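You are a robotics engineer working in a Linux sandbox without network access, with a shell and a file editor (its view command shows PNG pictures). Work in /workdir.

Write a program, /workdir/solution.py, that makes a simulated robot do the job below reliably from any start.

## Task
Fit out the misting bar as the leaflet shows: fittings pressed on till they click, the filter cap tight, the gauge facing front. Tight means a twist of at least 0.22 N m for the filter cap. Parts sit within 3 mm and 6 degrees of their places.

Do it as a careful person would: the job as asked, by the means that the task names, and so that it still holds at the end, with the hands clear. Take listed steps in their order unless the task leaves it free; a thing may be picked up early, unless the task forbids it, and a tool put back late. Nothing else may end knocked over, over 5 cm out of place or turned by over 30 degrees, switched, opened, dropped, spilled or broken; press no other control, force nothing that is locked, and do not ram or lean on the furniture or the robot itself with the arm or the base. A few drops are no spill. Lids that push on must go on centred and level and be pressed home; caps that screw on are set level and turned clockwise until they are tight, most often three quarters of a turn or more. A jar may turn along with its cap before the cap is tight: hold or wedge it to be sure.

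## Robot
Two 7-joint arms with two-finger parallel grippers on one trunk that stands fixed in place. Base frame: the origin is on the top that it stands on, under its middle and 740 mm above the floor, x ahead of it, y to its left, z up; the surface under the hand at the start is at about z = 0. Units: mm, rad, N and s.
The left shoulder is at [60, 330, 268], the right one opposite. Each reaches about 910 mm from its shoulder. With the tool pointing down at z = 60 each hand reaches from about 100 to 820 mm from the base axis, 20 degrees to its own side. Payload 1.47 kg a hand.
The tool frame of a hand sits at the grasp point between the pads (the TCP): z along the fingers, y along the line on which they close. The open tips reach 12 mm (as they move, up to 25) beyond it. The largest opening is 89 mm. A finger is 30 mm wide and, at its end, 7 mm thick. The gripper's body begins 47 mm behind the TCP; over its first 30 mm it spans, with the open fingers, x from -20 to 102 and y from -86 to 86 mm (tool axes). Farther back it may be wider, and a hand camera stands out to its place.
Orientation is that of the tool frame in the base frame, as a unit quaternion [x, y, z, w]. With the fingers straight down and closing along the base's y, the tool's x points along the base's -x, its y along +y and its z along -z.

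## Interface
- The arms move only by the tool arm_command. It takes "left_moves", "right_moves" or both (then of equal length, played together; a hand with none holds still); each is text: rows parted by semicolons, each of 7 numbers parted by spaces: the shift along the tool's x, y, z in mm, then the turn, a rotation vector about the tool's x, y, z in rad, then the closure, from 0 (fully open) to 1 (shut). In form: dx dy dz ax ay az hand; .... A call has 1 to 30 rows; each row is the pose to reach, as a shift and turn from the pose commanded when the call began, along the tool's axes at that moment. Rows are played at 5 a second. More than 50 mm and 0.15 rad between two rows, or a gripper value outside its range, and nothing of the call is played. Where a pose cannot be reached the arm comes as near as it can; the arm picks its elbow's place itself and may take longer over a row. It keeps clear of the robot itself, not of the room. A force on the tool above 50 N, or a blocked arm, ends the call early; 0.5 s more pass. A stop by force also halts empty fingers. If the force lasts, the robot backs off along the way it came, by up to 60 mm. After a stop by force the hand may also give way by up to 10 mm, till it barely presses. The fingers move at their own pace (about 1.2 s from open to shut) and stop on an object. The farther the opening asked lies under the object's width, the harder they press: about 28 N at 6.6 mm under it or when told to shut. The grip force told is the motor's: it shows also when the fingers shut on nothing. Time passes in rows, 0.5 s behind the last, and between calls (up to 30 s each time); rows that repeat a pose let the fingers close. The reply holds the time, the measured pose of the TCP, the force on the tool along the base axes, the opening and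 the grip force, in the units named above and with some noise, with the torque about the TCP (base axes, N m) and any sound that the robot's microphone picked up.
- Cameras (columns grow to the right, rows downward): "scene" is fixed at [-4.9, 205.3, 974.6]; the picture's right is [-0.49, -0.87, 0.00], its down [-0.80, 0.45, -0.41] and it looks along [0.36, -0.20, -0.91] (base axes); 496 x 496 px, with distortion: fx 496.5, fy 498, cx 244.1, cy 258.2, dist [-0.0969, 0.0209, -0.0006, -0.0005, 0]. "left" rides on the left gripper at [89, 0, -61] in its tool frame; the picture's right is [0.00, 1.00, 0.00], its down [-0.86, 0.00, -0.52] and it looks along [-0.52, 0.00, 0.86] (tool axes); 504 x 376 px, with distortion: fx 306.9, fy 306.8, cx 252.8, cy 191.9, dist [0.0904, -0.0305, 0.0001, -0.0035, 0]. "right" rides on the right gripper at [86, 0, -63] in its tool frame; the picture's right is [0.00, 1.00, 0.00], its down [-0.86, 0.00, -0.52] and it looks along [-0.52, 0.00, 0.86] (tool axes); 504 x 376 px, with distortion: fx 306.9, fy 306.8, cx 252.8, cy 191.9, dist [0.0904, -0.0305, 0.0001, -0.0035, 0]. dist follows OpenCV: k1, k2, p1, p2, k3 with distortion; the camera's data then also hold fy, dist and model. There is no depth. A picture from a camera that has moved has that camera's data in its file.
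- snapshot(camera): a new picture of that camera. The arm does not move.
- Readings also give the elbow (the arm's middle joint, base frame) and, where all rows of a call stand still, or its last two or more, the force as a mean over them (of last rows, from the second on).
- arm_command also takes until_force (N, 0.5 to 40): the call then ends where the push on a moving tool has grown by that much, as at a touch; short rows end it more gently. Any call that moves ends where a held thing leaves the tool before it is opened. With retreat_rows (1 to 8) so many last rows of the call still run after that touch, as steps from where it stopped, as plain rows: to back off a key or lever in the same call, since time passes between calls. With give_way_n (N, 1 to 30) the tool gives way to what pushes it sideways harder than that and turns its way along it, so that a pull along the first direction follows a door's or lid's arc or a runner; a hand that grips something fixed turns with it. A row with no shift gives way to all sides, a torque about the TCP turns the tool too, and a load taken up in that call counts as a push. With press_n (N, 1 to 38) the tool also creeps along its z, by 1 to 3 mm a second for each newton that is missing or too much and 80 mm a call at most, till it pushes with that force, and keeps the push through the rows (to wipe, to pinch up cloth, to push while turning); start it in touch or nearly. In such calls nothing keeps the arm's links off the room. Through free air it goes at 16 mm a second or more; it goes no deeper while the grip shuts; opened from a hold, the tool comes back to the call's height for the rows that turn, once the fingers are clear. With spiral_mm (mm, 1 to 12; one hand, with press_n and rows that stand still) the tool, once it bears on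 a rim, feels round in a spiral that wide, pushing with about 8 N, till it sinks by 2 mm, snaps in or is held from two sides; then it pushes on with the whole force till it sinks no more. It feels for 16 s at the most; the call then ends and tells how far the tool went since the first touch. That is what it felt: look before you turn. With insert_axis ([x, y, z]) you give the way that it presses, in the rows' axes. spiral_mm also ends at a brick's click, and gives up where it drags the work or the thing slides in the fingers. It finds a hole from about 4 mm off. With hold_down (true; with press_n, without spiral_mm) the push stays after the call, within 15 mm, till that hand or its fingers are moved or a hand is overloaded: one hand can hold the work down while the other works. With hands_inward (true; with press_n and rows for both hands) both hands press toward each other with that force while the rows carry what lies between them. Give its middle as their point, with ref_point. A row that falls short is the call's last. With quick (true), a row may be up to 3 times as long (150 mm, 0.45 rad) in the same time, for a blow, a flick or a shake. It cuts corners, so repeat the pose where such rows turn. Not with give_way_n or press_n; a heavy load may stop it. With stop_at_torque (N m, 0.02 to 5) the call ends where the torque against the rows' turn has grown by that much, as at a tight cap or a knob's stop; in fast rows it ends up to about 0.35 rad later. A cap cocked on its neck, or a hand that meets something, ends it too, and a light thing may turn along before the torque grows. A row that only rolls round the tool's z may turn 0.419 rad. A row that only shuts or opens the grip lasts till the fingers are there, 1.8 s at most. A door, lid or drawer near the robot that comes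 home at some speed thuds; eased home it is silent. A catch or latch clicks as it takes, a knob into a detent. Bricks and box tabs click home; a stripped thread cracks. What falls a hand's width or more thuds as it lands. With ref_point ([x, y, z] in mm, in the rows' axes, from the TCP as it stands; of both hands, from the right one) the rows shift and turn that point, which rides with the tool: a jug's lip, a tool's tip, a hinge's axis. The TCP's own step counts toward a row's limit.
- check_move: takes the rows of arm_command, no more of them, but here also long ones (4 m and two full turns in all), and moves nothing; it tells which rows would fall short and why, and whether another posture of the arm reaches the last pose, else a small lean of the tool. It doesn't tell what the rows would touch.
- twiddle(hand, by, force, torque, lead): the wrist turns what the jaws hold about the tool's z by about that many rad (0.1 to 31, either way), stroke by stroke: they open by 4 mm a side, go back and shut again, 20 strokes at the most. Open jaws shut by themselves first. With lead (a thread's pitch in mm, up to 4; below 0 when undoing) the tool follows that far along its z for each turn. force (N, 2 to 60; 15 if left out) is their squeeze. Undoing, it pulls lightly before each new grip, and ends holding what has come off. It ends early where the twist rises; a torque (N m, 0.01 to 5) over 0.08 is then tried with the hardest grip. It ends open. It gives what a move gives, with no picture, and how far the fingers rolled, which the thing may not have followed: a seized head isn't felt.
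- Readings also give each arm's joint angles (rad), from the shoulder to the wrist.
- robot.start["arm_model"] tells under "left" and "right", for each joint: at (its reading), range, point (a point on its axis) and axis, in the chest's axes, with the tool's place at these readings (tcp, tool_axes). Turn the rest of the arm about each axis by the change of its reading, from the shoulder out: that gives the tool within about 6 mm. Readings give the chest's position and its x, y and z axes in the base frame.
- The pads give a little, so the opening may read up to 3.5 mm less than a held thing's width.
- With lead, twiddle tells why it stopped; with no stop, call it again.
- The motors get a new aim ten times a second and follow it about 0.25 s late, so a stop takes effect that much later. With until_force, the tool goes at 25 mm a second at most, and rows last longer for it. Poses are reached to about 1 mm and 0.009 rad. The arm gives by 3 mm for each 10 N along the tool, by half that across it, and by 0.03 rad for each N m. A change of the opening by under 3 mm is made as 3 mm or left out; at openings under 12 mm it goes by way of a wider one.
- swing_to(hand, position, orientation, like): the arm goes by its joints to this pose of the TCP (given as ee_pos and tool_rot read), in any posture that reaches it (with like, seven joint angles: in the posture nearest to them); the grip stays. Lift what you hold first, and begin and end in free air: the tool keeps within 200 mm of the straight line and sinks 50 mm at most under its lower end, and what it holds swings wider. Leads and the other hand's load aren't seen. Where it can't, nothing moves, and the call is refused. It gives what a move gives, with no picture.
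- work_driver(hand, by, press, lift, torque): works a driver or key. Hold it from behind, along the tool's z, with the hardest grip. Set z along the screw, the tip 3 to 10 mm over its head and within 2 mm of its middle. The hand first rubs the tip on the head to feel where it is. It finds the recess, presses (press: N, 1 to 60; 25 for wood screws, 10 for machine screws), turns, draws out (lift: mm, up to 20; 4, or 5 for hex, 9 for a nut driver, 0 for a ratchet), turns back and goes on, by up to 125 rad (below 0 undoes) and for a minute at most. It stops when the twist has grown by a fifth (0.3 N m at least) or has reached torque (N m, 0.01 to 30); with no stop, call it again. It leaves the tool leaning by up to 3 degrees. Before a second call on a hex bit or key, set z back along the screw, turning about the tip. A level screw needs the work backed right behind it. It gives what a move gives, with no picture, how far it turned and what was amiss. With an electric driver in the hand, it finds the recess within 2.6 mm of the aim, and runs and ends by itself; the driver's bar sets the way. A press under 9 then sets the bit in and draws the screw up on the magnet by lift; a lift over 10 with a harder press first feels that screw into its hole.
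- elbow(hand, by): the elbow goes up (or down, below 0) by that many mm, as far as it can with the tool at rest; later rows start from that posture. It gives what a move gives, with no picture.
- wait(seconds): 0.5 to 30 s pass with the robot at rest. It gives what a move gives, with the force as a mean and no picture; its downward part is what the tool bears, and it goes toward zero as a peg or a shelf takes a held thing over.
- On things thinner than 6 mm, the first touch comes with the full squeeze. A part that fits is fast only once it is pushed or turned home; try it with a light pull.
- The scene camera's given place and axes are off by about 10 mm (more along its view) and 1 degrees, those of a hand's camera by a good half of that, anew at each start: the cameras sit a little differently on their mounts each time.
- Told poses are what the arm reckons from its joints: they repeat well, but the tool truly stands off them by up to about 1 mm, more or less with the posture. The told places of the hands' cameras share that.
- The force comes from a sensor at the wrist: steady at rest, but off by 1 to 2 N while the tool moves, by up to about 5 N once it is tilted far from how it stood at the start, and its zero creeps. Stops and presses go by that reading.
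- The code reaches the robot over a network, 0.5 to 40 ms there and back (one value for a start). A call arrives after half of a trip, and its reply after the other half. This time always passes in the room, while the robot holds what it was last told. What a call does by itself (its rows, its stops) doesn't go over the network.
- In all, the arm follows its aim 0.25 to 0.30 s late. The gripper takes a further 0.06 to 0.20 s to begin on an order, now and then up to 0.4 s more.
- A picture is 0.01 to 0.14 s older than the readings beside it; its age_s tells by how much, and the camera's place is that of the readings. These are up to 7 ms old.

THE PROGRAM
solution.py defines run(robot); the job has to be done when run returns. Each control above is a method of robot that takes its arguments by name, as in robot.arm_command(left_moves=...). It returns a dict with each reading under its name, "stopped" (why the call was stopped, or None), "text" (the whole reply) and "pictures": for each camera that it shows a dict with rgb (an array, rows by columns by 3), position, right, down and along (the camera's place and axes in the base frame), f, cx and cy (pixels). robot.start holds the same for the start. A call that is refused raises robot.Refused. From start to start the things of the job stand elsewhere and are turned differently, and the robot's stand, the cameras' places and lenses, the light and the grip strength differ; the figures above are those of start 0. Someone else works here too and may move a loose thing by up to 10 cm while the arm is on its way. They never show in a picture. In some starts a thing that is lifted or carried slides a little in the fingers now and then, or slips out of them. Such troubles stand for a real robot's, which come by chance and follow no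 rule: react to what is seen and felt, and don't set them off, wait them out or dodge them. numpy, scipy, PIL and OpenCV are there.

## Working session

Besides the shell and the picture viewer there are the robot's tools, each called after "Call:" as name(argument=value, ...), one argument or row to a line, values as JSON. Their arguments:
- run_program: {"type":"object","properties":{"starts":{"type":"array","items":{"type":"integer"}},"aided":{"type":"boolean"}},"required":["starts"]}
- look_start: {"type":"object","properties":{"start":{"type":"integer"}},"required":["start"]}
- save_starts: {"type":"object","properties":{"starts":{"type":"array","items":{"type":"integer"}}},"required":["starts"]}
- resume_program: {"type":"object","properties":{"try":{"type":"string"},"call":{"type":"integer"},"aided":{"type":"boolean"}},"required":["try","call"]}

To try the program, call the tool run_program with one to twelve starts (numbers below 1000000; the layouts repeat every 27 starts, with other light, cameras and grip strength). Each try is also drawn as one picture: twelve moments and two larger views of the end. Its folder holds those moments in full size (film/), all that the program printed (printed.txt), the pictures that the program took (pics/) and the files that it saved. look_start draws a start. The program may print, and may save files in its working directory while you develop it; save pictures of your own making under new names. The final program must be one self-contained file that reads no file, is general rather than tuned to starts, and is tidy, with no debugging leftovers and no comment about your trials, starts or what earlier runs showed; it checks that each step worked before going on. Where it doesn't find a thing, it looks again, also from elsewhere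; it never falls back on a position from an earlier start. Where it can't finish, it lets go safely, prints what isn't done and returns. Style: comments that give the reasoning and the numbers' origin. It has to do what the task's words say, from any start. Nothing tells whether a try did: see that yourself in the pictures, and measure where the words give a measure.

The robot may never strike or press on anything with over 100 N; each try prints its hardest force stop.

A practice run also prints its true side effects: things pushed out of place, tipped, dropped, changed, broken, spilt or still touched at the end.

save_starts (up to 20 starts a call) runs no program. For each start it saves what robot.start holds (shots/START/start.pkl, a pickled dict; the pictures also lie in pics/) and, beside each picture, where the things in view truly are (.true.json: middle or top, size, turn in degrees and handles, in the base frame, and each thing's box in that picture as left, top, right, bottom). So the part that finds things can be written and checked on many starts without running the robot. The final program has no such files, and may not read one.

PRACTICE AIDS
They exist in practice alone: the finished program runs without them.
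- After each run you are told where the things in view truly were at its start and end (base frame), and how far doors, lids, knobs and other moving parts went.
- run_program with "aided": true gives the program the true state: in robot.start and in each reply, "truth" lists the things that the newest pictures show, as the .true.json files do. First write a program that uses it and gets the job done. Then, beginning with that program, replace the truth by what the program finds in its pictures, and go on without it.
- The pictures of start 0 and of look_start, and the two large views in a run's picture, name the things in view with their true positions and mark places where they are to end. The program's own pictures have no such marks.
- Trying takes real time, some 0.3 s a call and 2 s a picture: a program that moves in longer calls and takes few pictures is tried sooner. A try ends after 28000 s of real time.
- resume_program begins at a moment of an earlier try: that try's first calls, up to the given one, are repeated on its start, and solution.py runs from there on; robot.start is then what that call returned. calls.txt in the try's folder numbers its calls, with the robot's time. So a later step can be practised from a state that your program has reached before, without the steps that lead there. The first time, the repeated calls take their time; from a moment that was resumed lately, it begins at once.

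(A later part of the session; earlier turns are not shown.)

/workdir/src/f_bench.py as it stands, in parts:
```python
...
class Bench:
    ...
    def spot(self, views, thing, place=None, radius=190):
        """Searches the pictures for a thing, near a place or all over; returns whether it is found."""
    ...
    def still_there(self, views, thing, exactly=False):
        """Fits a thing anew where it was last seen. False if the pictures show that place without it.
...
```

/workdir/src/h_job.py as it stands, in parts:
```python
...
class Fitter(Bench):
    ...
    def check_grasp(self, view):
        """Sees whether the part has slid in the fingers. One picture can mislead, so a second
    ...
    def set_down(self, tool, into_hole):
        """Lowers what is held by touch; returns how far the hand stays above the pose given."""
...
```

Call:
run_program(
  starts=[0,1,3,6,9,12,13,24],
  aided=true,
)

```text
start 0: the program ran to its end; ended at 1634 s after 898 calls; force stops 0; side effects: none; picture: runs/024_start0/film.png
truly, at the start (base frame, mm): misting bar stand middle [277.0, -33.0, 37.0], turned 179.0 degrees; filter screen middle [267.0, -199.0, 34.0], turned 42.0 degrees; red riser pipe middle [332.0, 173.0, 14.0], turned -149.0 degrees; red mist nozzle middle [323.0, 242.0, 18.0], turned -90.0 degrees; yellow riser pipe middle [390.0, 290.0, 61.0], turned -90.0 degrees; yellow mist nozzle middle [467.0, 238.0, 9.0], turned 13.0 degrees; green riser pipe middle [390.0, 350.0, 74.0], turned -90.0 degrees; green mist nozzle middle [317.0, 316.0, 18.0], turned 132.0 degrees; filter cap middle [300.0, -348.0, 22.0], turned -96.0 degrees; pressure gauge middle [379.0, -357.0, 47.0], turned -96.0 degrees; end stopper middle [224.0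, -357.0, 20.0], turned -29.0 degrees; tap grip middle [415.0, 152.0, 8.0], turned -116.0 degrees; hose coupling middle [173.0, 258.0, 13.0], turned -177.0 degrees; leaflet middle [568.0, -20.0, 133.0], turned -85.0 degrees; ware board middle [310.0, 290.0, 13.0], turned -90.0 degrees
truly, at the end (base frame, mm): misting bar stand middle [277.0, -38.0, 37.0], turned 177.0 degrees; filter screen middle [254.0, 0.0, 60.0], turned -44.0 degrees; red riser pipe middle [185.0, -68.0, 75.0], turned -166.0 degrees; red mist nozzle middle [184.0, -68.0, 120.0], turned 82.0 degrees; yellow riser pipe middle [254.0, -73.0, 88.0], turned 30.0 degrees; yellow mist nozzle middle [254.0, -72.0, 145.0], turned -80.0 degrees; green riser pipe middle [324.0, -77.0, 100.0], turned -108.0 degrees; green mist nozzle middle [324.0, -77.0, 170.0], turned -165.0 degrees; filter cap middle [394.0, 132.0, 24.0], turned -122.0 degrees; pressure gauge middle [179.0, 4.0, 73.0], turned 177.0 degrees; end stopper middle [285.0, -23.0, 19.0], turned 57.0 degrees; tap grip middle [334.0, -5.0, 55.0], turned 116.0 degrees; hose coupling middle [419.0, -46.0, 21.0], turned -152.0 degrees
green nozzle: no longer in place: green nozzle
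stopper: the stopper slipped out
stopper: the stopper is not in its seat
stopper: the stopper is nowhere to be seen
cap: no longer in place: gauge
cap: no longer in place: gauge
cap: the fingers did not close on the cap
cap: the cap is nowhere to be seen
coupling: the coupling is not in its seat
coupling: the coupling is not in its seat
coupling: the coupling is nowhere to be seen
tap: something is in the right hand's way
tap: something is in the right hand's way
Not done: stopper, cap, coupling

start 1: the program ran to its end; ended at 1971 s after 1126 calls; force stops 2, the hardest at 53 N; side effects: none; picture: runs/024_start1/film.png
truly, at the start (base frame, mm): misting bar stand middle [268.0, 6.0, 37.0], turned -22.0 degrees; filter screen middle [330.0, -179.0, 34.0], turned -81.0 degrees; red riser pipe middle [327.0, 214.0, 18.0], turned 20.0 degrees; red mist nozzle middle [232.0, 240.0, 18.0], turned 86.0 degrees; yellow riser pipe middle [371.0, 303.0, 61.0], turned -84.0 degrees; yellow mist nozzle middle [400.0, 208.0, 18.0], turned -19.0 degrees; green riser pipe middle [365.0, 362.0, 74.0], turned -84.0 degrees; green mist nozzle middle [442.0, 295.0, 9.0], turned -121.0 degrees; filter cap middle [314.0, -350.0, 22.0], turned 31.0 degrees; pressure gauge middle [409.0, -338.0, 19.0], turned 114.0 degrees; end stopper middle [252.0, -248.0, 20.0], turned -152.0 degrees; tap grip middle [175.0, 211.0, 15.0], turned -50.0 degrees; hose coupling middle [334.0, 265.0, 21.0], turned 67.0 degrees; leaflet middle [552.0, 23.0, 133.0], turned -89.0 degrees; ware board middle [292.0, 294.0, 13.0], turned -84.0 degrees; ware board middle [308.0, -265.0, 13.0], turned -91.0 degrees
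truly, at the end (base frame, mm): misting bar stand middle [268.0, 6.0, 37.0], turned -22.0 degrees; red riser pipe middle [365.0, 5.0, 75.0], turned -137.0 degrees; red mist nozzle middle [365.0, 5.0, 120.0], turned 58.0 degrees; yellow riser pipe middle [300.0, 32.0, 88.0], turned 41.0 degrees; yellow mist nozzle middle [334.0, -12.0, 17.0], turned 47.0 degrees; green riser pipe middle [236.0, 58.0, 100.0], turned 35.0 degrees; green mist nozzle middle [236.0, 58.0, 170.0], turned -139.0 degrees; filter cap middle [278.0, -37.0, 76.0], turned 125.0 degrees; pressure gauge middle [347.0, -65.0, 73.0], turned -22.0 degrees; end stopper middle [171.0, 84.0, 56.0], turned 74.0 degrees; tap grip middle [204.0, -7.0, 55.0], turned -140.0 degrees; hose coupling middle [144.0, 18.0, 71.0], turned -99.0 degrees
yellow nozzle: the yellow nozzle can't be brought to its place as it is held
yellow nozzle: the yellow nozzle did not click
yellow nozzle: the yellow nozzle is not in its seat
yellow nozzle: the yellow nozzle is not in its seat
yellow nozzle: the yellow nozzle did not click
yellow nozzle: something is in the right hand's way
yellow nozzle: the yellow nozzle is nowhere to be seen
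red nozzle: something is in the right hand's way
red nozzle: something is in the left hand's way
red nozzle: the fingers met something on their way to the red nozzle
red nozzle: the red nozzle can't be brought to its place as it is held
red nozzle: the red nozzle can't be brought to its place as it is held
tap: the tap does not find its seat
tap: no longer in place: tap
tap: the tap slipped out
Not done: yellow nozzle

start 3: the program ran to its end; ended at 81 s after 56 calls; force stops 0; side effects: none; picture: runs/024_start3/film.png
truly, at the start (base frame, mm): misting bar stand middle [270.0, 61.0, 37.0], turned 168.0 degrees; filter screen middle [391.0, -179.0, 25.0], turned 47.0 degrees; red riser pipe middle [457.0, 203.0, 10.0], turned -29.0 degrees; red mist nozzle middle [322.0, 239.0, 18.0], turned 131.0 degrees; yellow riser pipe middle [390.0, 290.0, 61.0], turned -90.0 degrees; yellow mist nozzle middle [228.0, 328.0, 18.0], turned 120.0 degrees; green riser pipe middle [390.0, 350.0, 74.0], turned -90.0 degrees; green mist nozzle middle [301.0, 326.0, 18.0], turned 126.0 degrees; pressure gauge middle [441.0, -324.0, 13.0], turned -148.0 degrees; end stopper middle [228.0, -379.0, 20.0], turned 113.0 degrees; tap grip middle [224.0, 200.0, 17.0], turned -177.0 degrees; hose coupling middle [166.0, 338.0, 13.0], turned 158.0 degrees; leaflet middle [570.0, -7.0, 133.0], turned -94.0 degrees; ware board middle [310.0, 290.0, 13.0], turned -90.0 degrees
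truly, at the end (base frame, mm): misting bar stand middle [270.0, 61.0, 37.0], turned 168.0 degrees; filter screen middle [391.0, -179.0, 25.0], turned 47.0 degrees; red riser pipe middle [457.0, 203.0, 10.0], turned -29.0 degrees; red mist nozzle middle [322.0, 239.0, 18.0], turned 131.0 degrees; yellow riser pipe middle [390.0, 290.0, 61.0], turned -90.0 degrees; yellow mist nozzle middle [228.0, 328.0, 18.0], turned 120.0 degrees; green riser pipe middle [390.0, 350.0, 74.0], turned -90.0 degrees; green mist nozzle middle [301.0, 326.0, 18.0], turned 126.0 degrees; pressure gauge middle [441.0, -324.0, 13.0], turned -148.0 degrees; end stopper middle [228.0, -379.0, 20.0], turned 113.0 degrees; tap grip middle [224.0, 200.0, 17.0], turned -177.0 degrees; hose coupling middle [166.0, 338.0, 13.0], turned 158.0 degrees; leaflet middle [570.0, -7.0, 133.0], turned -94.0 degrees; ware board middle [301.0, -295.0, 13.0], turned -88.0 degrees; ware board middle [310.0, 290.0, 13.0], turned -90.0 degrees
Stopped: the left camera's pictures of the stand don't agree
Not done: green riser, yellow riser, red riser, green nozzle, yellow nozzle, red nozzle, stopper, screen, cap, coupling, tap, gauge

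start 6: the program ran to its end; ended at 101 s after 69 calls; force stops 0; side effects: none; picture: runs/024_start6/film.png
truly, at the start (base frame, mm): misting bar stand middle [235.0, -12.0, 37.0], turned -3.0 degrees; filter screen middle [457.0, -368.0, 11.0], turned -91.0 degrees; red riser pipe middle [325.0, 299.0, 19.0], turned -97.0 degrees; red mist nozzle middle [437.0, 301.0, 16.0], turned 29.0 degrees; yellow riser pipe middle [395.0, 296.0, 61.0], turned -91.0 degrees; yellow mist nozzle middle [337.0, 240.0, 18.0], turned -112.0 degrees; green riser pipe middle [396.0, 356.0, 74.0], turned -91.0 degrees; filter cap middle [312.0, -354.0, 22.0], turned -91.0 degrees; pressure gauge middle [392.0, -355.0, 47.0], turned -91.0 degrees; end stopper middle [187.0, -181.0, 11.0], turned 127.0 degrees; hose coupling middle [349.0, 169.0, 13.0], turned -77.0 degrees; leaflet middle [562.0, -3.0, 133.0], turned -87.0 degrees; ware board middle [315.0, 298.0, 13.0], turned -91.0 degrees; ware board middle [312.0, -309.0, 13.0], turned -91.0 degrees
truly, at the end (base frame, mm): misting bar stand middle [235.0, -12.0, 37.0], turned -3.0 degrees; filter screen middle [457.0, -368.0, 11.0], turned -91.0 degrees; red riser pipe middle [325.0, 299.0, 19.0], turned -97.0 degrees; red mist nozzle middle [437.0, 301.0, 16.0], turned 29.0 degrees; yellow riser pipe middle [395.0, 296.0, 61.0], turned -91.0 degrees; yellow mist nozzle middle [337.0, 240.0, 18.0], turned -112.0 degrees; green riser pipe middle [396.0, 356.0, 74.0], turned -91.0 degrees; green mist nozzle middle [167.0, 307.0, 9.0], turned 167.0 degrees; filter cap middle [312.0, -354.0, 22.0], turned -91.0 degrees; pressure gauge middle [392.0, -355.0, 47.0], turned -91.0 degrees; end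 stopper middle [187.0, -181.0, 11.0], turned 127.0 degrees; tap grip middle [190.0, 350.0, 15.0], turned -87.0 degrees; hose coupling middle [349.0, 169.0, 13.0], turned -77.0 degrees; ware board middle [312.0, -309.0, 13.0], turned -91.0 degrees; leaflet middle [562.0, -3.0, 133.0], turned -87.0 degrees
Stopped: the right camera's pictures of the stand don't agree
Not done: green riser, yellow riser, red riser, green nozzle, yellow nozzle, red nozzle, stopper, screen, cap, coupling, tap, gauge

start 9: the program ran to its end; ended at 1518 s after 775 calls; force stops 1, the hardest at 50 N; side effects: none; picture: runs/024_start9/film.png
truly, at the start (base frame, mm): misting bar stand middle [252.0, -143.0, 37.0], turned 29.0 degrees; filter screen middle [396.0, -475.0, 34.0], turned -48.0 degrees; red riser pipe middle [248.0, 67.0, 10.0], turned 127.0 degrees; red mist nozzle middle [169.0, 237.0, 9.0], turned -139.0 degrees; yellow riser pipe middle [395.0, 203.0, 61.0], turned -88.0 degrees; yellow mist nozzle middle [355.0, 181.0, 18.0], turned -159.0 degrees; green riser pipe middle [393.0, 263.0, 74.0], turned -88.0 degrees; green mist nozzle middle [192.0, 149.0, 14.0], turned 149.0 degrees; filter cap middle [293.0, -410.0, 22.0], turned -100.0 degrees; pressure gauge middle [429.0, -419.0, 19.0], turned -33.0 degrees; end stopper middle [461.0, -335.0, 11.0], turned -168.0 degrees; tap grip middle [296.0, 203.0, 17.0], turned 173.0 degrees; hose coupling middle [396.0, 86.0, 14.0], turned -41.0 degrees; leaflet middle [572.0, -138.0, 133.0], turned -88.0 degrees; ware board middle [305.0, -392.0, 13.0], turned -90.0 degrees; ware board middle [315.0, 200.0, 13.0], turned -88.0 degrees
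truly, at the end (base frame, mm): misting bar stand middle [247.0, -139.0, 37.0], turned 27.0 degrees; red riser pipe middle [311.0, -67.0, 75.0], turned 76.0 degrees; red mist nozzle middle [331.0, -87.0, 17.0], turned 90.0 degrees; yellow riser pipe middle [249.0, -98.0, 88.0], turned -33.0 degrees; yellow mist nozzle middle [249.0, -98.0, 145.0], turned 129.0 degrees; green riser pipe middle [186.0, -130.0, 100.0], turned -144.0 degrees; green mist nozzle middle [186.0, -130.0, 169.0], turned 42.0 degrees; filter cap middle [286.0, -160.0, 76.0], turned 134.0 degrees; pressure gauge middle [353.0, -126.0, 73.0], turned 30.0 degrees; end stopper middle [124.0, -162.0, 56.0], turned -54.0 degrees; tap grip middle [214.0, -197.0, 55.0], turned 146.0 degrees; hose coupling middle [157.0, -226.0, 71.0], turned 63.0 degrees
green nozzle: the green nozzle does not find its seat
red nozzle: the red nozzle can't be brought to its place as it is held
red nozzle: the red nozzle is nowhere to be seen
stopper: no free way for the left hand
stopper: no free way for the right hand
Not done: red nozzle

start 12: the program ran to its end; ended at 1671 s after 877 calls; force stops 0; side effects: none; picture: runs/024_start12/film.png
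truly, at the start (base frame, mm): misting bar stand middle [271.0, -19.0, 37.0], turned -87.0 degrees; filter screen middle [223.0, -426.0, 11.0], turned -5.0 degrees; red riser pipe middle [263.0, 282.0, 19.0], turned 52.0 degrees; red mist nozzle middle [193.0, 277.0, 16.0], turned -173.0 degrees; yellow riser pipe middle [390.0, 290.0, 61.0], turned -90.0 degrees; yellow mist nozzle middle [198.0, 158.0, 9.0], turned -86.0 degrees; green riser pipe middle [390.0, 350.0, 74.0], turned -90.0 degrees; green mist nozzle middle [442.0, 312.0, 13.0], turned -59.0 degrees; filter cap middle [305.0, -338.0, 22.0], turned -91.0 degrees; pressure gauge middle [424.0, -355.0, 20.0], turned 143.0 degrees; end stopper middle [203.0, -201.0, 20.0], turned 130.0 degrees; tap grip middle [200.0, 227.0, 17.0], turned -173.0 degrees; hose coupling middle [382.0, 184.0, 19.0], turned -58.0 degrees; ware board middle [310.0, 290.0, 13.0], turned -90.0 degrees; leaflet middle [564.0, 7.0, 133.0], turned -85.0 degrees; ware board middle [305.0, -293.0, 13.0], turned -91.0 degrees
truly, at the end (base frame, mm): misting bar stand middle [269.0, -20.0, 37.0], turned -87.0 degrees; red riser pipe middle [310.0, -108.0, 75.0], turned 155.0 degrees; red mist nozzle middle [259.0, -108.0, 24.0], turned -167.0 degrees; yellow riser pipe middle [306.0, -38.0, 88.0], turned -170.0 degrees; yellow mist nozzle middle [306.0, -38.0, 144.0], turned 60.0 degrees; green riser pipe middle [303.0, 32.0, 100.0], turned -129.0 degrees; green mist nozzle middle [303.0, 32.0, 169.0], turned -96.0 degrees; filter cap middle [235.0, -47.0, 76.0], turned -93.0 degrees; pressure gauge middle [238.0, -122.0, 73.0], turned -88.0 degrees; end stopper middle [299.0, 102.0, 56.0], turned 52.0 degrees; tap grip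 middle [230.0, 33.0, 55.0], turned -27.0 degrees; hose coupling middle [227.0, 98.0, 71.0], turned -34.0 degrees
yellow riser: no longer in place: coupling
red nozzle: the red nozzle can't be got hold of
red nozzle: the red nozzle can't be brought to its place as it is held
red nozzle: something is in the left hand's way
red nozzle: something is in the left hand's way
red nozzle: the red nozzle is nowhere to be seen
gauge: no longer in place: gauge
gauge: no longer in place: gauge
gauge: the gauge slipped out
Not done: red nozzle

start 13: the program ran to its end; ended at 1453 s after 663 calls; force stops 0; side effects: mist cap on the floor; picture: runs/024_start13/film.png
truly, at the start (base frame, mm): misting bar stand middle [259.0, -73.0, 37.0], turned 5.0 degrees; filter screen middle [436.0, -193.0, 11.0], turned 161.0 degrees; red riser pipe middle [185.0, 160.0, 10.0], turned 99.0 degrees; red mist nozzle middle [441.0, 317.0, 14.0], turned -1.0 degrees; yellow riser pipe middle [390.0, 290.0, 61.0], turned -90.0 degrees; yellow mist nozzle middle [268.0, 297.0, 18.0], turned 117.0 degrees; green riser pipe middle [390.0, 350.0, 74.0], turned -90.0 degrees; green mist nozzle middle [407.0, 162.0, 9.0], turned 4.0 degrees; filter cap middle [294.0, -349.0, 22.0], turned 144.0 degrees; pressure gauge middle [378.0, -380.0, 19.0], turned 100.0 degrees; end stopper middle [333.0, -282.0, 20.0], turned 99.0 degrees; tap grip middle [185.0, 287.0, 15.0], turned 42.0 degrees; leaflet middle [569.0, -16.0, 133.0], turned -85.0 degrees; ware board middle [310.0, 290.0, 13.0], turned -90.0 degrees
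truly, at the end (base frame, mm): misting bar stand middle [259.0, -72.0, 37.0], turned 5.0 degrees; red riser pipe middle [346.0, -29.0, 75.0], turned 112.0 degrees; yellow riser pipe middle [276.0, -35.0, 88.0], turned -128.0 degrees; green riser pipe middle [206.0, -40.0, 100.0], turned -2.0 degrees; pressure gauge middle [290.0, 82.0, 10.0], turned 180.0 degrees; end stopper middle [341.0, -283.0, 20.0], turned 118.0 degrees; tap grip middle [185.0, 287.0, 15.0], turned 42.0 degrees; hose coupling middle [164.0, 357.0, 13.0], turned 164.0 degrees; ware board middle [310.0, 291.0, 13.0], turned -90.0 degrees
yellow nozzle: the yellow nozzle can't be brought to its place as it is held
yellow nozzle: the yellow nozzle is nowhere to be seen
stopper: the fingers did not close on the stopper as planned
stopper: the left hand did not get there: stopped in row 1 (left hand): the held thing left the tool; the commanded pose is now the measured one
stopper: the left hand's swing was stopped: stopped (left hand): the held thing left the tool; the commanded pose is now the measured one
stopper: the cap slipped out
stopper: the stopper can't be got hold of
stopper: the stopper can't be got hold of
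stopper: the stopper can't be got hold of
stopper: the stopper can't be got hold of
cap: the cap does not find its seat
cap: the cap is nowhere to be seen
coupling: something is in the right hand's way
coupling: something is in the right hand's way
coupling: something is in the left hand's way
coupling: something is in the left hand's way
coupling: no free way for the right hand
coupling: something is in the right hand's way
coupling: the right hand did not get there: out of reach
coupling: the right hand did not get there: out of reach
Stopped: the right hand did not get there: out of reach
Not done: yellow nozzle, stopper, cap, coupling, tap, gauge

start 24: the program ran to its end; ended at 75 s after 52 calls; force stops 0; side effects: none; picture: runs/024_start24/film.png
truly, at the start (base frame, mm): misting bar stand middle [272.0, -11.0, 37.0], turned -93.0 degrees; filter screen middle [339.0, -270.0, 34.0], turned 140.0 degrees; red riser pipe middle [145.0, 251.0, 10.0], turned -19.0 degrees; red mist nozzle middle [379.0, 137.0, 9.0], turned -70.0 degrees; yellow riser pipe middle [390.0, 290.0, 61.0], turned -90.0 degrees; yellow mist nozzle middle [421.0, 163.0, 9.0], turned -175.0 degrees; green riser pipe middle [390.0, 350.0, 74.0], turned -90.0 degrees; green mist nozzle middle [265.0, 290.0, 18.0], turned 160.0 degrees; filter cap middle [342.0, -353.0, 22.0], turned -22.0 degrees; pressure gauge middle [396.0, -356.0, 47.0], turned -91.0 degrees; tap grip middle [348.0, 229.0, 17.0], turned -141.0 degrees; hose coupling middle [224.0, 312.0, 21.0], turned -90.0 degrees; leaflet middle [567.0, -75.0, 133.0], turned -93.0 degrees; ware board middle [310.0, 290.0, 13.0], turned -90.0 degrees; ware board middle [317.0, -310.0, 13.0], turned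 -91.0 degrees
truly, at the end (base frame, mm): misting bar stand middle [272.0, -11.0, 37.0], turned -93.0 degrees; filter screen middle [339.0, -270.0, 34.0], turned 140.0 degrees; red riser pipe middle [145.0, 251.0, 10.0], turned -19.0 degrees; red mist nozzle middle [379.0, 137.0, 9.0], turned -70.0 degrees; yellow riser pipe middle [390.0, 290.0, 61.0], turned -90.0 degrees; yellow mist nozzle middle [421.0, 163.0, 9.0], turned -175.0 degrees; green riser pipe middle [390.0, 350.0, 74.0], turned -90.0 degrees; green mist nozzle middle [265.0, 290.0, 18.0], turned 160.0 degrees; filter cap middle [342.0, -353.0, 22.0], turned -22.0 degrees; pressure gauge middle [396.0, -356.0, 47.0], turned -91.0 degrees; tap grip middle [348.0, 229.0, 17.0], turned -141.0 degrees; hose coupling middle [224.0, 312.0, 21.0], turned -90.0 degrees; leaflet middle [567.0, -75.0, 133.0], turned -93.0 degrees; ware board middle [317.0, -310.0, 13.0], turned -91.0 degrees; ware board middle [310.0, 290.0, 13.0], turned -90.0 degrees
Stopped: the left camera's pictures of the stand don't agree
Not done: green riser, yellow riser, red riser, green nozzle, yellow nozzle, red nozzle, stopper, screen, cap, coupling, tap, gauge
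```

```bash
cd /workdir && cat > tools/tr.sh <<'E'
#!/bin/bash
# tr.sh RUN FROM TO [all]
f=$(ls -d /workdir/runs/$1*|head -1)/trace.txt
if [ -n "$4" ]; then pat="^$"; else pat="swing\|snapshot\|still_there(\|check_grasp(\|spot(\|set_down("; fi
awk -v a=$2 -v b=$3 '$1>=a && $1<=b' $f | grep -v "$pat" | sed 's/ c *[0-9]* / /; s/  */ /g; s/arm_c //; s/; the commanded pose is now the measured one//' | cut -c1-190
E
chmod +x tools/tr.sh; grep -n "fit_out(\|PRINT" runs/024_start0/trace.txt | cut -c1-120
```

```text
93:  55 t  81.0 c   39 fit_out(green riser)
162:  87 t 175.7 c   47 fit_out(yellow riser)
235: 119 t 249.7 c   55 fit_out(red riser)
308: 151 t 310.1 c   57 fit_out(green nozzle)
331: 161 t 333.0 c   58   PRINT green nozzle: no longer in place: green nozzle
429: 212 t 434.1 c   63 fit_out(yellow nozzle)
495: 245 t 494.0 c   67 fit_out(red nozzle)
555: 276 t 553.2 c   70 fit_out(stopper)
660: 321 t 656.6 c   84   PRINT stopper: the stopper slipped out
688: 331 t 674.3 c   85   PRINT stopper: the stopper is not in its seat
752: 373 t 726.9 c   91   PRINT stopper: the stopper is nowhere to be seen
756: 374 t 728.4 c   91 fit_out(screen)
821: 406 t 805.2 c  101 fit_out(cap)
839: 411 t 817.7 c  103   PRINT cap: no longer in place: gauge
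892: 440 t 867.9 c  110   PRINT cap: no longer in place: gauge
1035: 532 t1035.1 c  128   PRINT cap: the fingers did not close on the cap
1100: 575 t1090.8 c  131   PRINT cap: the cap is nowhere to be seen
1104: 576 t1091.6 c  131 fit_out(coupling)
1161: 604 t1146.7 c  135   PRINT coupling: the coupling is not in its seat
1326: 686 t1283.3 c  147   PRINT coupling: the coupling is not in its seat
1407: 741 t1356.6 c  153   PRINT coupling: the coupling is nowhere to be seen
1411: 742 t1358.3 c  153 fit_out(tap)
1427: 749 t1371.7 c  154   PRINT tap: something is in the right hand's way
1453: 760 t1391.2 c  154   PRINT tap: something is in the right hand's way
1533: 805 t1472.1 c  157 fit_out(gauge)
1680: 898 t1633.7 c  175 PRINT Not done: stopper, cap, coupling
```

View /workdir/runs/024_start0/film.png

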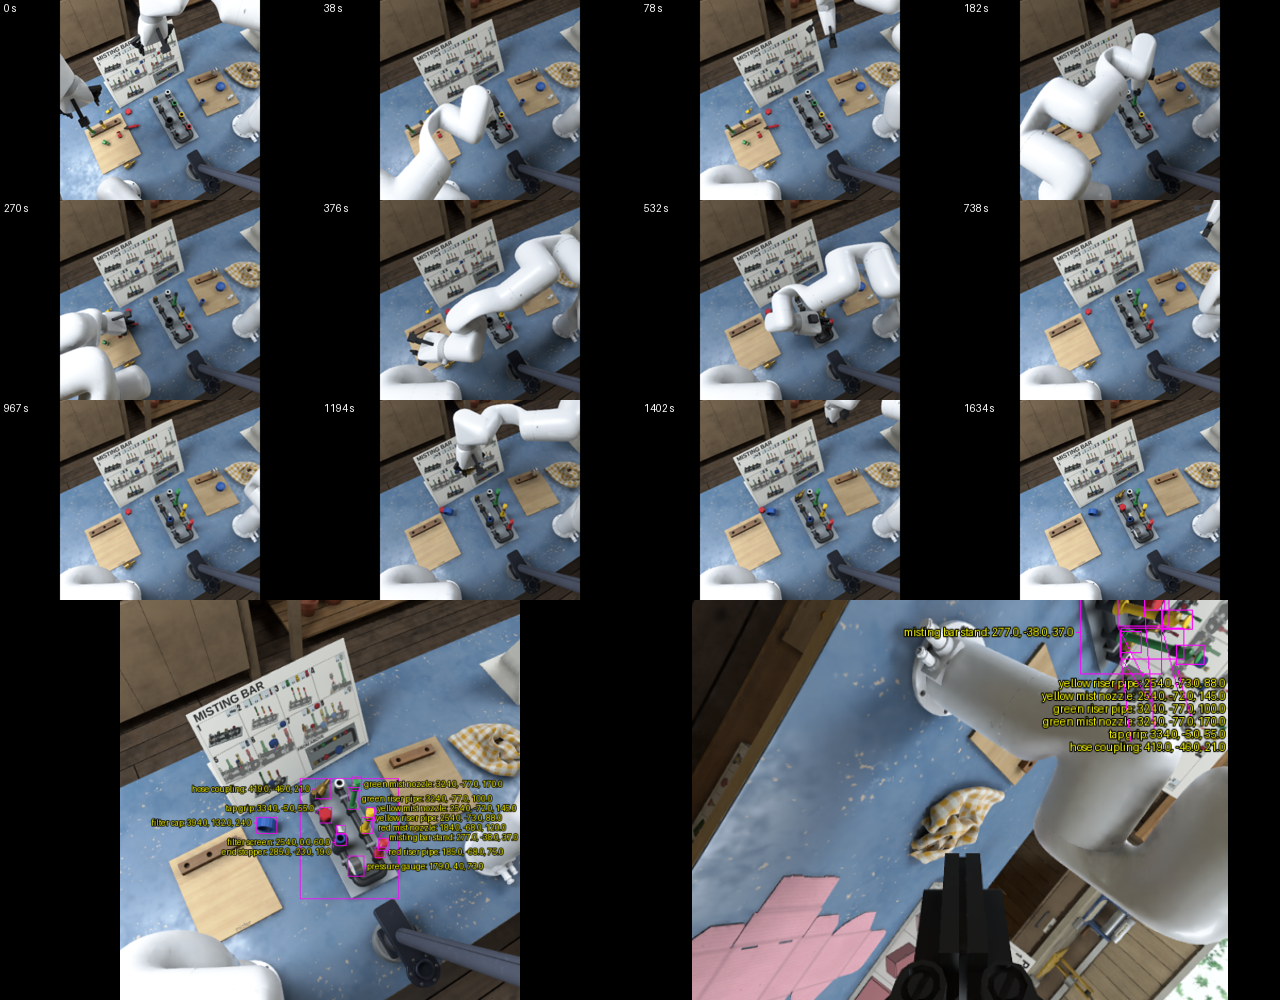

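```bash
cd /workdir && tools/tr.sh 024_start0 276 345
```

```text
 276 t 553.2 . r n2 p[182.6 -68.1 220.0] f[0.3 0.8 0.1] tz0.02 g0.0
 276 t 553.2 fit_out -> True
 276 t 553.2 fit_out(stopper)
 276 t 553.2 mount(stopper)
 276 t 553.2 rearrange(stopper)
 276 t 553.2 rearrange -> (stopper,<r c2.9 phi75 lean24u w12 o34 h1.5 q[-0.6 -0.0 0.0 2.6 -2.8 -0.9 0.5]>,.)
 276 t 553.2 take(stopper, <r c2.9 phi75 lean24u w12 o34 h1.5 q[-0.6 -0.0 0.0 2.6 -2.8 -0.9 0.5]>)
 277 t 563.0 . r n1 p[182.6 -68.0 219.9] f[0.3 0.8 0.1] tz0.03 g33.9
 280 t 568.1 still_there -> True err[0.1 0.9 -0.5] tilt 0.0/0 at[300 -347 22]
 280 t 568.1 still_there -> True err[0.6 0.5 -0.9] tilt 99.1/99 at[225 -356 19]
 281 t 574.1 . r n6 {'until_force': 6.0} p[223.6 -342.9 86.5] f[0.8 0.3 0.7] tz0.07 g33.9
 282 t 574.1 still_there -> True err[0.1 0.9 -0.5] tilt 0.0/0 at[300 -347 22]
 282 t 574.1 still_there -> True err[0.9 0.2 -0.9] tilt 99.1/99 at[225 -357 19]
 283 t 575.4 . r n1 {'until_force': 6.0} p[223.4 -344.0 71.7] f[0.6 0.1 0.6] tz0.06 g33.9
 284 t 578.2 . r n11 {'until_force': 4} p[223.8 -343.6 40.4] f[0.7 0.0 0.6] tz0.06 g33.9
 285 t 579.6 . r n1 p[223.8 -343.6 40.4] f[0.8 0.0 0.7] tz0.06 g11.5
 286 t 581.0 . r n4 p[223.6 -343.6 65.7] f[0.8 0.2 0.4] tz0.06 g11.5
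 287 t 582.8 . r n5 p[223.4 -342.4 227.3] f[0.8 0.1 0.4] tz0.06 g11.5
 287 t 582.8 lay_down(.)
 287 t 582.8 bring_over(., 16.30)
 292 t 594.6 still_there -> True err[-0.2 0.6] yaw-0.7 at[277 -37 37]
 292 t 594.6 still_there -> True err[0.2 -1.2 -0.3] tilt 0.0/0 at[415 151 8]
 292 t 594.6 check_grasp -> None err[0.2 -0.5 -0.8] tilt 90.3/90
 293 t 602.0 . r n7 {'until_force': 6.0} p[324.2 110.9 54.7] f[0.6 0.4 0.6] tz0.04 g11.5
 294 t 602.0 still_there -> True err[-0.2 0.6] yaw-0.7 at[277 -37 37]
 294 t 602.0 still_there -> True err[0.2 -1.2 -0.3] tilt 0.0/0 at[415 151 8]
 294 t 602.0 check_grasp -> None err[0.8 -0.7 -1.2] tilt 89.7/90
 295 t 604.3 . r n1 {'until_force': 6.0} p[322.6 112.0 35.7] f[0.6 0.5 0.4] tz0.05 g11.5
 295 t 604.3 bring_over -> (@[323.4 111.6 29.3],26.60)
 296 t 606.3 . r n6 {'until_force': 4} p[323.5 112.2 28.7] f[0.8 0.7 0.9] tz0.06 g11.5 STOP stopped in row 6 (right hand): the force on the tool changed by as much as was asked; the commande
 296 t 606.3 set_down -> 3.44
 296 t 606.3 let_go(26.60)
 297 t 607.5 . r n1 p[323.5 112.2 28.6] f[0.5 0.6 0.5] tz0.05 g26.3
 298 t 608.7 . r n3 p[323.2 112.0 48.8] f[0.7 0.6 0.5] tz0.05 g26.3
 299 t 610.3 . r n5 p[323.0 112.0 219.6] f[0.8 0.2 0.4] tz0.04 g26.3
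 299 t 610.3 find(stopper)
 303 t 613.7 take(stopper, <r c4.1 phi75 lean16d w15 o34 h2.3 q[0.8 0.3 0.0 2.0 0.3 0.9 1.4]>)
 304 t 618.5 . r n1 p[377.6 28.1 135.5] f[1.1 0.6 0.8] tz0.13 g33.3
 306 t 621.5 still_there -> True err[-0.2 0.6] yaw-0.7 at[277 -37 37]
 306 t 621.5 still_there -> True err[0.2 -1.2 -0.3] tilt 0.0/0 at[415 151 8]
 306 t 621.5 still_there -> True err[0.2 0.3 -0.8] tilt 90.1/99 at[336 100 10]
 307 t 628.0 . r n6 {'until_force': 6.0} p[356.5 83.6 76.6] f[0.7 0.8 0.7] tz0.07 g33.3
 308 t 628.0 still_there -> True err[-0.2 0.6] yaw-0.7 at[277 -37 37]
 308 t 628.0 still_there -> True err[0.2 -1.2 -0.3] tilt 0.0/0 at[415 151 8]
 308 t 628.0 still_there -> True err[-0.7 0.4 -0.8] tilt 90.1/99 at[335 100 10]
 309 t 629.4 . r n1 {'until_force': 6.0} p[354.1 83.9 62.1] f[0.6 0.8 0.4] tz0.06 g33.3
 310 t 632.2 . r n11 {'until_force': 4} p[355.8 83.1 31.2] f[0.6 0.6 0.7] tz0.06 g33.3
 311 t 633.6 . r n1 p[355.8 83.2 31.3] f[0.7 0.7 0.8] tz0.06 g15.1
 312 t 635.0 . r n4 p[355.7 83.4 56.4] f[0.6 0.6 0.3] tz0.06 g15.1
 313 t 636.5 . r n5 p[355.6 83.0 226.4] f[0.7 0.7 0.2] tz0.06 g15.1
 313 t 636.5 insert(stopper)
 313 t 636.5 bring_over(., 57.30, stand)
 316 t 642.7 still_there -> True err[1.2 -0.8] yaw-0.6 at[278 -39 37]
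 316 t 642.7 check_grasp -> None err[-0.2 -0.0 -0.1] tilt 0.1/9
 317 t 648.1 . r n5 {'until_force': 6.0} p[404.2 -101.1 122.1] f[2.7 1.8 0.3] tz0.49 g15.1
 318 t 648.1 still_there -> True err[1.3 0.1] yaw-0.6 at[278 -38 37]
 318 t 648.1 check_grasp -> None err[-1.3 -0.1 -0.5] tilt 0.2/9
 319 t 649.7 . r n1 {'until_force': 6.0} p[406.0 -100.6 102.3] f[2.7 1.8 0.3] tz0.50 g15.1
 319 t 649.7 bring_over -> (@[405.3 -100.5 84.3],33.60)
 320 t 651.2 . r n10 {'until_force': 4} p[405.6 -100.6 97.2] f[2.7 1.6 0.9] tz0.49 g15.1 STOP stopped in row 5 (right hand): the force on the tool changed by as much as was asked; the comman
 321 t 656.6 . r n1 {'press_n': 10, 'spiral_mm': 4} p[403.8 -105.1 93.9] f[2.6 1.7 0.3] tz0.47 g0.0 STOP stopped in row 1 (right hand): the held thing left the tool
 321 t 656.6 set_down XX Setback: the stopper slipped out
 321 t 656.6 insert XX Setback: the stopper slipped out
 321 t 656.6 mount XX Setback: the stopper slipped out
 321 t 656.6 PRINT stopper: the stopper slipped out
 321 t 656.6 recover(stopper, .)
 321 t 656.6 free_hand()
 322 t 657.4 . r n1 p[403.7 -104.9 103.4] f[2.7 1.6 0.3] tz0.48 g0.0
 323 t 658.7 . r n3 p[403.5 -104.9 220.7] f[2.7 1.8 0.2] tz0.49 g0.0
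 323 t 658.7 catch_up(())
 323 t 658.7 catch_up(())
 323 t 658.7 seated(stopper)
 327 t 662.8 still_there -> True err[0.5 0.7] yaw-0.5 at[278 -37 37]
 327 t 662.8 seated -> True
 327 t 662.8 catch_up(())
 327 t 662.8 press(stopper)
 327 t 662.8 touch_top(stopper)
 327 t 662.8 come_over(stopper, <r c0.0 phi0 lean0d w0 o0 h0.0 q[0.6 -0.1 0.0 2.3 -0.0 0.9 -1.9]>)
 329 t 665.3 still_there -> True err[0.1 0.8] yaw-0.6 at[277 -37 37]
 329 t 665.3 come_over -> @[394.7 -80.6 99.4]
 330 t 672.3 . r n7 {'until_force': 6.0} p[394.7 -81.5 100.5] f[0.3 0.1 0.2] tz0.03 g0.0
 331 t 674.3 . r n3 {'until_force': 3} p[394.4 -79.6 95.5] f[0.3 0.0 0.0] tz0.03 g0.0
 331 t 674.3 touch_top XX Setback: the stopper is not in its seat
 331 t 674.3 press XX Setback: the stopper is not in its seat
 331 t 674.3 PRINT stopper: the stopper is not in its seat
 331 t 674.3 recover(stopper, .)
 331 t 674.3 free_hand()
 332 t 675.1 . r n1 p[394.0 -79.8 105.6] f[0.4 0.0 -0.2] tz0.03 g0.0
 333 t 676.3 . r n3 p[393.7 -78.7 220.6] f[0.3 0.1 -0.2] tz0.02 g0.0
 333 t 676.3 catch_up(())
 333 t 676.3 catch_up(())
 333 t 676.3 seated(stopper)
 337 t 679.6 still_there -> True err[0.6 0.7] yaw-0.6 at[278 -37 37]
 337 t 679.6 seated -> False
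 337 t 679.6 find(stopper)
 344 t 687.1 spot -> False
```

```bash
cd /workdir && tools/tr.sh 024_start0 406 535
```

```text
 406 t 805.2 . l n3 p[253.5 -0.1 220.3] f[-0.3 0.1 -0.1] tz0.00 g0.0
 406 t 805.2 fit_out -> True
 406 t 805.2 fit_out(cap)
 406 t 805.2 mount(cap)
 406 t 805.2 take(cap, <l c1.5 phi15 lean15u w48 o61 h1.4 q[1.2 0.8 0.0 1.3 -0.1 0.8 0.2]>)
 407 t 808.8 . l n1 p[253.6 -0.2 220.0] f[-0.2 0.1 -0.1] tz0.00 g60.8
 409 t 811.4 still_there -> True err[-1.9 -0.8 -0.5] tilt 0.0/0 at[298 -349 22]
 409 t 811.4 still_there -> True err[0.4 0.7 -1.8] tilt 0.0/0 at[379 -356 45]
 410 t 817.7 . l n6 {'until_force': 6.0} p[296.0 -343.1 82.9] f[-0.5 0.6 0.1] tz0.02 g60.8
 411 t 817.7 still_there -> True err[-2.3 -0.0 -0.5] tilt 0.0/0 at[298 -348 22]
 411 t 817.7 still_there -> False err[0.4 0.7 -1.8] tilt 0.0/0 at[379 -356 45]
 411 t 817.7 take XX Moved: no longer in place: gauge
 411 t 817.7 mount XX Moved: no longer in place: gauge
 411 t 817.7 PRINT cap: no longer in place: gauge
 411 t 817.7 recover(cap, .)
 411 t 817.7 free_hand()
 412 t 818.6 . l n1 p[295.9 -343.6 93.1] f[-0.3 0.1 -0.1] tz0.02 g60.8
 413 t 820.0 . l n4 p[295.1 -343.2 219.3] f[-0.1 0.6 -0.6] tz0.00 g60.8
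 413 t 820.0 catch_up(())
 413 t 820.0 catch_up((gauge))
 413 t 820.0 find(gauge)
 422 t 834.7 spot -> True err[0.7 1.2 -1.4] tilt 0.0/0 at[380 -356 46]
 428 t 843.6 spot -> True err[0.8 1.0 -2.2] tilt 0.0/0 at[380 -356 45]
 428 t 843.6 find(cap)
 432 t 848.6 catch_up(())
 432 t 848.6 mount(cap)
 432 t 848.6 take(cap, <l c1.6 phi15 lean15u w48 o61 h1.4 q[1.3 0.9 0.0 1.1 -0.3 1.1 1.2]>)
 438 t 861.5 still_there -> True err[-2.6 -0.6 -0.7] tilt 0.0/0 at[297 -349 21]
 438 t 861.5 still_there -> True err[0.8 1.0 -2.2] tilt 0.0/0 at[380 -356 45]
 439 t 867.9 . l n6 {'until_force': 6.0} p[293.0 -347.6 83.2] f[0.0 0.5 0.0] tz-0.02 g60.8
 440 t 867.9 still_there -> True err[-2.3 -1.0 -0.7] tilt 0.0/0 at[298 -349 21]
 440 t 867.9 still_there -> False err[0.8 1.0 -2.2] tilt 0.0/0 at[380 -356 45]
 440 t 867.9 take XX Moved: no longer in place: gauge
 440 t 867.9 mount XX Moved: no longer in place: gauge
 440 t 867.9 PRINT cap: no longer in place: gauge
 440 t 867.9 recover(cap, .)
 440 t 867.9 free_hand()
 441 t 868.8 . l n1 p[292.7 -347.4 91.9] f[-0.3 0.5 -0.2] tz-0.01 g60.8
 442 t 871.0 . l n4 p[293.0 -347.5 220.2] f[-0.3 0.2 -0.1] tz-0.01 g60.8
 442 t 871.0 catch_up(())
 442 t 871.0 catch_up((gauge))
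 442 t 871.0 find(gauge)
 451 t 886.3 spot -> True err[0.9 1.2 -1.6] tilt 0.0/0 at[380 -356 45]
 457 t 896.0 spot -> False
 463 t 905.5 spot -> False
 469 t 913.2 spot -> False
 478 t 933.1 spot -> False
 486 t 948.5 spot -> True err[0.6 1.5 -2.2] tilt 0.0/0 at[380 -356 45]
 492 t 957.1 spot -> False
 492 t 957.1 find XX Lost: the gauge is nowhere to be seen
 492 t 957.1 find(cap)
 496 t 962.9 catch_up(())
 496 t 962.9 mount(cap)
 496 t 962.9 take(cap, <l c1.6 phi15 lean15u w48 o61 h1.4 q[1.3 0.9 0.0 1.1 -0.3 1.0 1.2]>)
 503 t 978.6 still_there -> True err[-3.5 -1.3 -1.2] tilt 0.0/0 at[297 -349 21]
 504 t 985.8 . l n6 {'until_force': 6.0} p[291.6 -349.5 82.2] f[-0.1 0.4 -0.2] tz-0.01 g60.8
 505 t 985.8 still_there -> True err[-2.7 -0.7 -1.2] tilt 0.0/0 at[297 -349 21]
 506 t 987.1 . l n1 {'until_force': 6.0} p[291.5 -347.5 67.0] f[-0.1 0.6 0.0] tz-0.02 g60.8
 507 t 989.7 . l n10 {'until_force': 4} p[291.7 -348.0 37.0] f[-0.3 0.1 0.0] tz0.01 g60.8
 508 t 991.6 . l n1 p[291.7 -348.1 37.5] f[-0.1 0.6 0.1] tz-0.01 g48.4
 509 t 993.0 . l n4 p[292.0 -347.8 62.5] f[-0.1 0.4 -0.7] tz-0.01 g48.4
 510 t 994.8 . l n5 p[291.7 -348.1 225.3] f[-0.2 0.4 -0.3] tz-0.01 g48.4
 510 t 994.8 insert(cap)
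 510 t 994.8 bring_over(., 90.00, stand)
 512 t 998.6 still_there -> True err[-0.7 -1.4] yaw-0.5 at[276 -39 37]
 513 t 999.5 . l n1 p[256.1 3.1 249.7] f[0.0 0.5 -0.4] tz0.02 g48.4
 514 t 999.5 check_grasp -> None err[0.0 0.4 -1.9] tilt 0.1/0
 515 t1004.7 . l n5 {'until_force': 6.0} p[256.4 3.0 139.7] f[-0.1 0.4 -0.1] tz0.03 g48.4
 516 t1004.7 still_there -> True err[-1.1 -1.2] yaw-0.5 at[276 -39 37]
 517 t1005.6 . l n1 p[256.4 3.4 165.2] f[-0.3 0.3 -0.3] tz0.02 g48.4
 518 t1005.6 check_grasp -> None err[0.3 -0.3 -1.4] tilt 0.1/0
 519 t1008.2 . l n2 {'until_force': 6.0} p[256.0 3.6 118.8] f[-0.3 0.5 0.0] tz0.03 g48.4
 519 t1008.2 bring_over -> (@[256.2 2.9 101.6],61.40)
 520 t1010.6 . l n9 {'until_force': 4} p[256.5 2.2 102.3] f[-0.2 0.5 -0.2] tz0.03 g48.4
 520 t1010.6 set_down -> 0.65
 520 t1010.6 let_go(61.40)
 521 t1011.8 . l n1 p[256.5 2.2 102.2] f[-0.4 0.4 0.0] tz0.03 g61.6
 522 t1013.0 . l n3 p[257.0 2.3 121.9] f[-0.4 0.1 -0.5] tz0.03 g61.6
 523 t1014.2 . l n3 p[256.6 2.5 220.5] f[0.0 0.5 0.1] tz0.02 g61.6
 523 t1014.2 screw_on(cap)
 523 t1014.2 grip_to_turn(cap, ((@[0.0 0.0 30.9],48.40,57.00,57.00,0.00)), ., -2.62)
 524 t1016.0 . r n1 p[-185.8 -444.7 342.8] f[0.3 -1.5 -0.7] tz0.17 g56.8
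 524 t1016.0 come_over(cap, <r c1.9 phi0 lean0d w48 o57 h0.0 q[1.0 -0.2 0.0 2.4 -0.0 0.9 -1.5]>)
 529 t1027.3 still_there -> True err[0.1 0.5] yaw-0.6 at[277 -37 37]
 529 t1027.3 come_over -> @[254.4 0.0 103.6]
 530 t1031.9 . r n4 {'until_force': 6.0} p[254.5 -0.9 128.9] f[0.2 0.0 0.3] tz0.03 g56.8
 531 t1033.5 . r n2 {'until_force': 4} p[254.2 0.5 103.3] f[0.0 0.1 0.2] tz0.04 g56.8
 532 t1035.1 . r n1 p[254.2 0.5 103.2] f[0.0 0.2 0.3] tz0.03 g23.5
 532 t1035.1 grip_to_turn XX Setback: the fingers did not close on the cap
 532 t1035.1 screw_on XX Setback: the fingers did not close on the cap
 532 t1035.1 PRINT cap: the fingers did not close on the cap
 532 t1035.1 recover(cap, .)
 532 t1035.1 free_hand()
 533 t1036.2 . r n1 p[254.2 0.5 103.1] f[0.0 0.1 0.2] tz0.03 g31.6
 534 t1037.0 . r n1 p[254.1 0.2 113.1] f[0.0 0.2 0.1] tz0.02 g31.6
 535 t1038.2 . r n3 p[254.0 -0.2 220.8] f[0.0 0.0 0.4] tz0.03 g31.6
 535 t1038.2 catch_up(())
 535 t1038.2 catch_up(())
 535 t1038.2 seated(cap)
```

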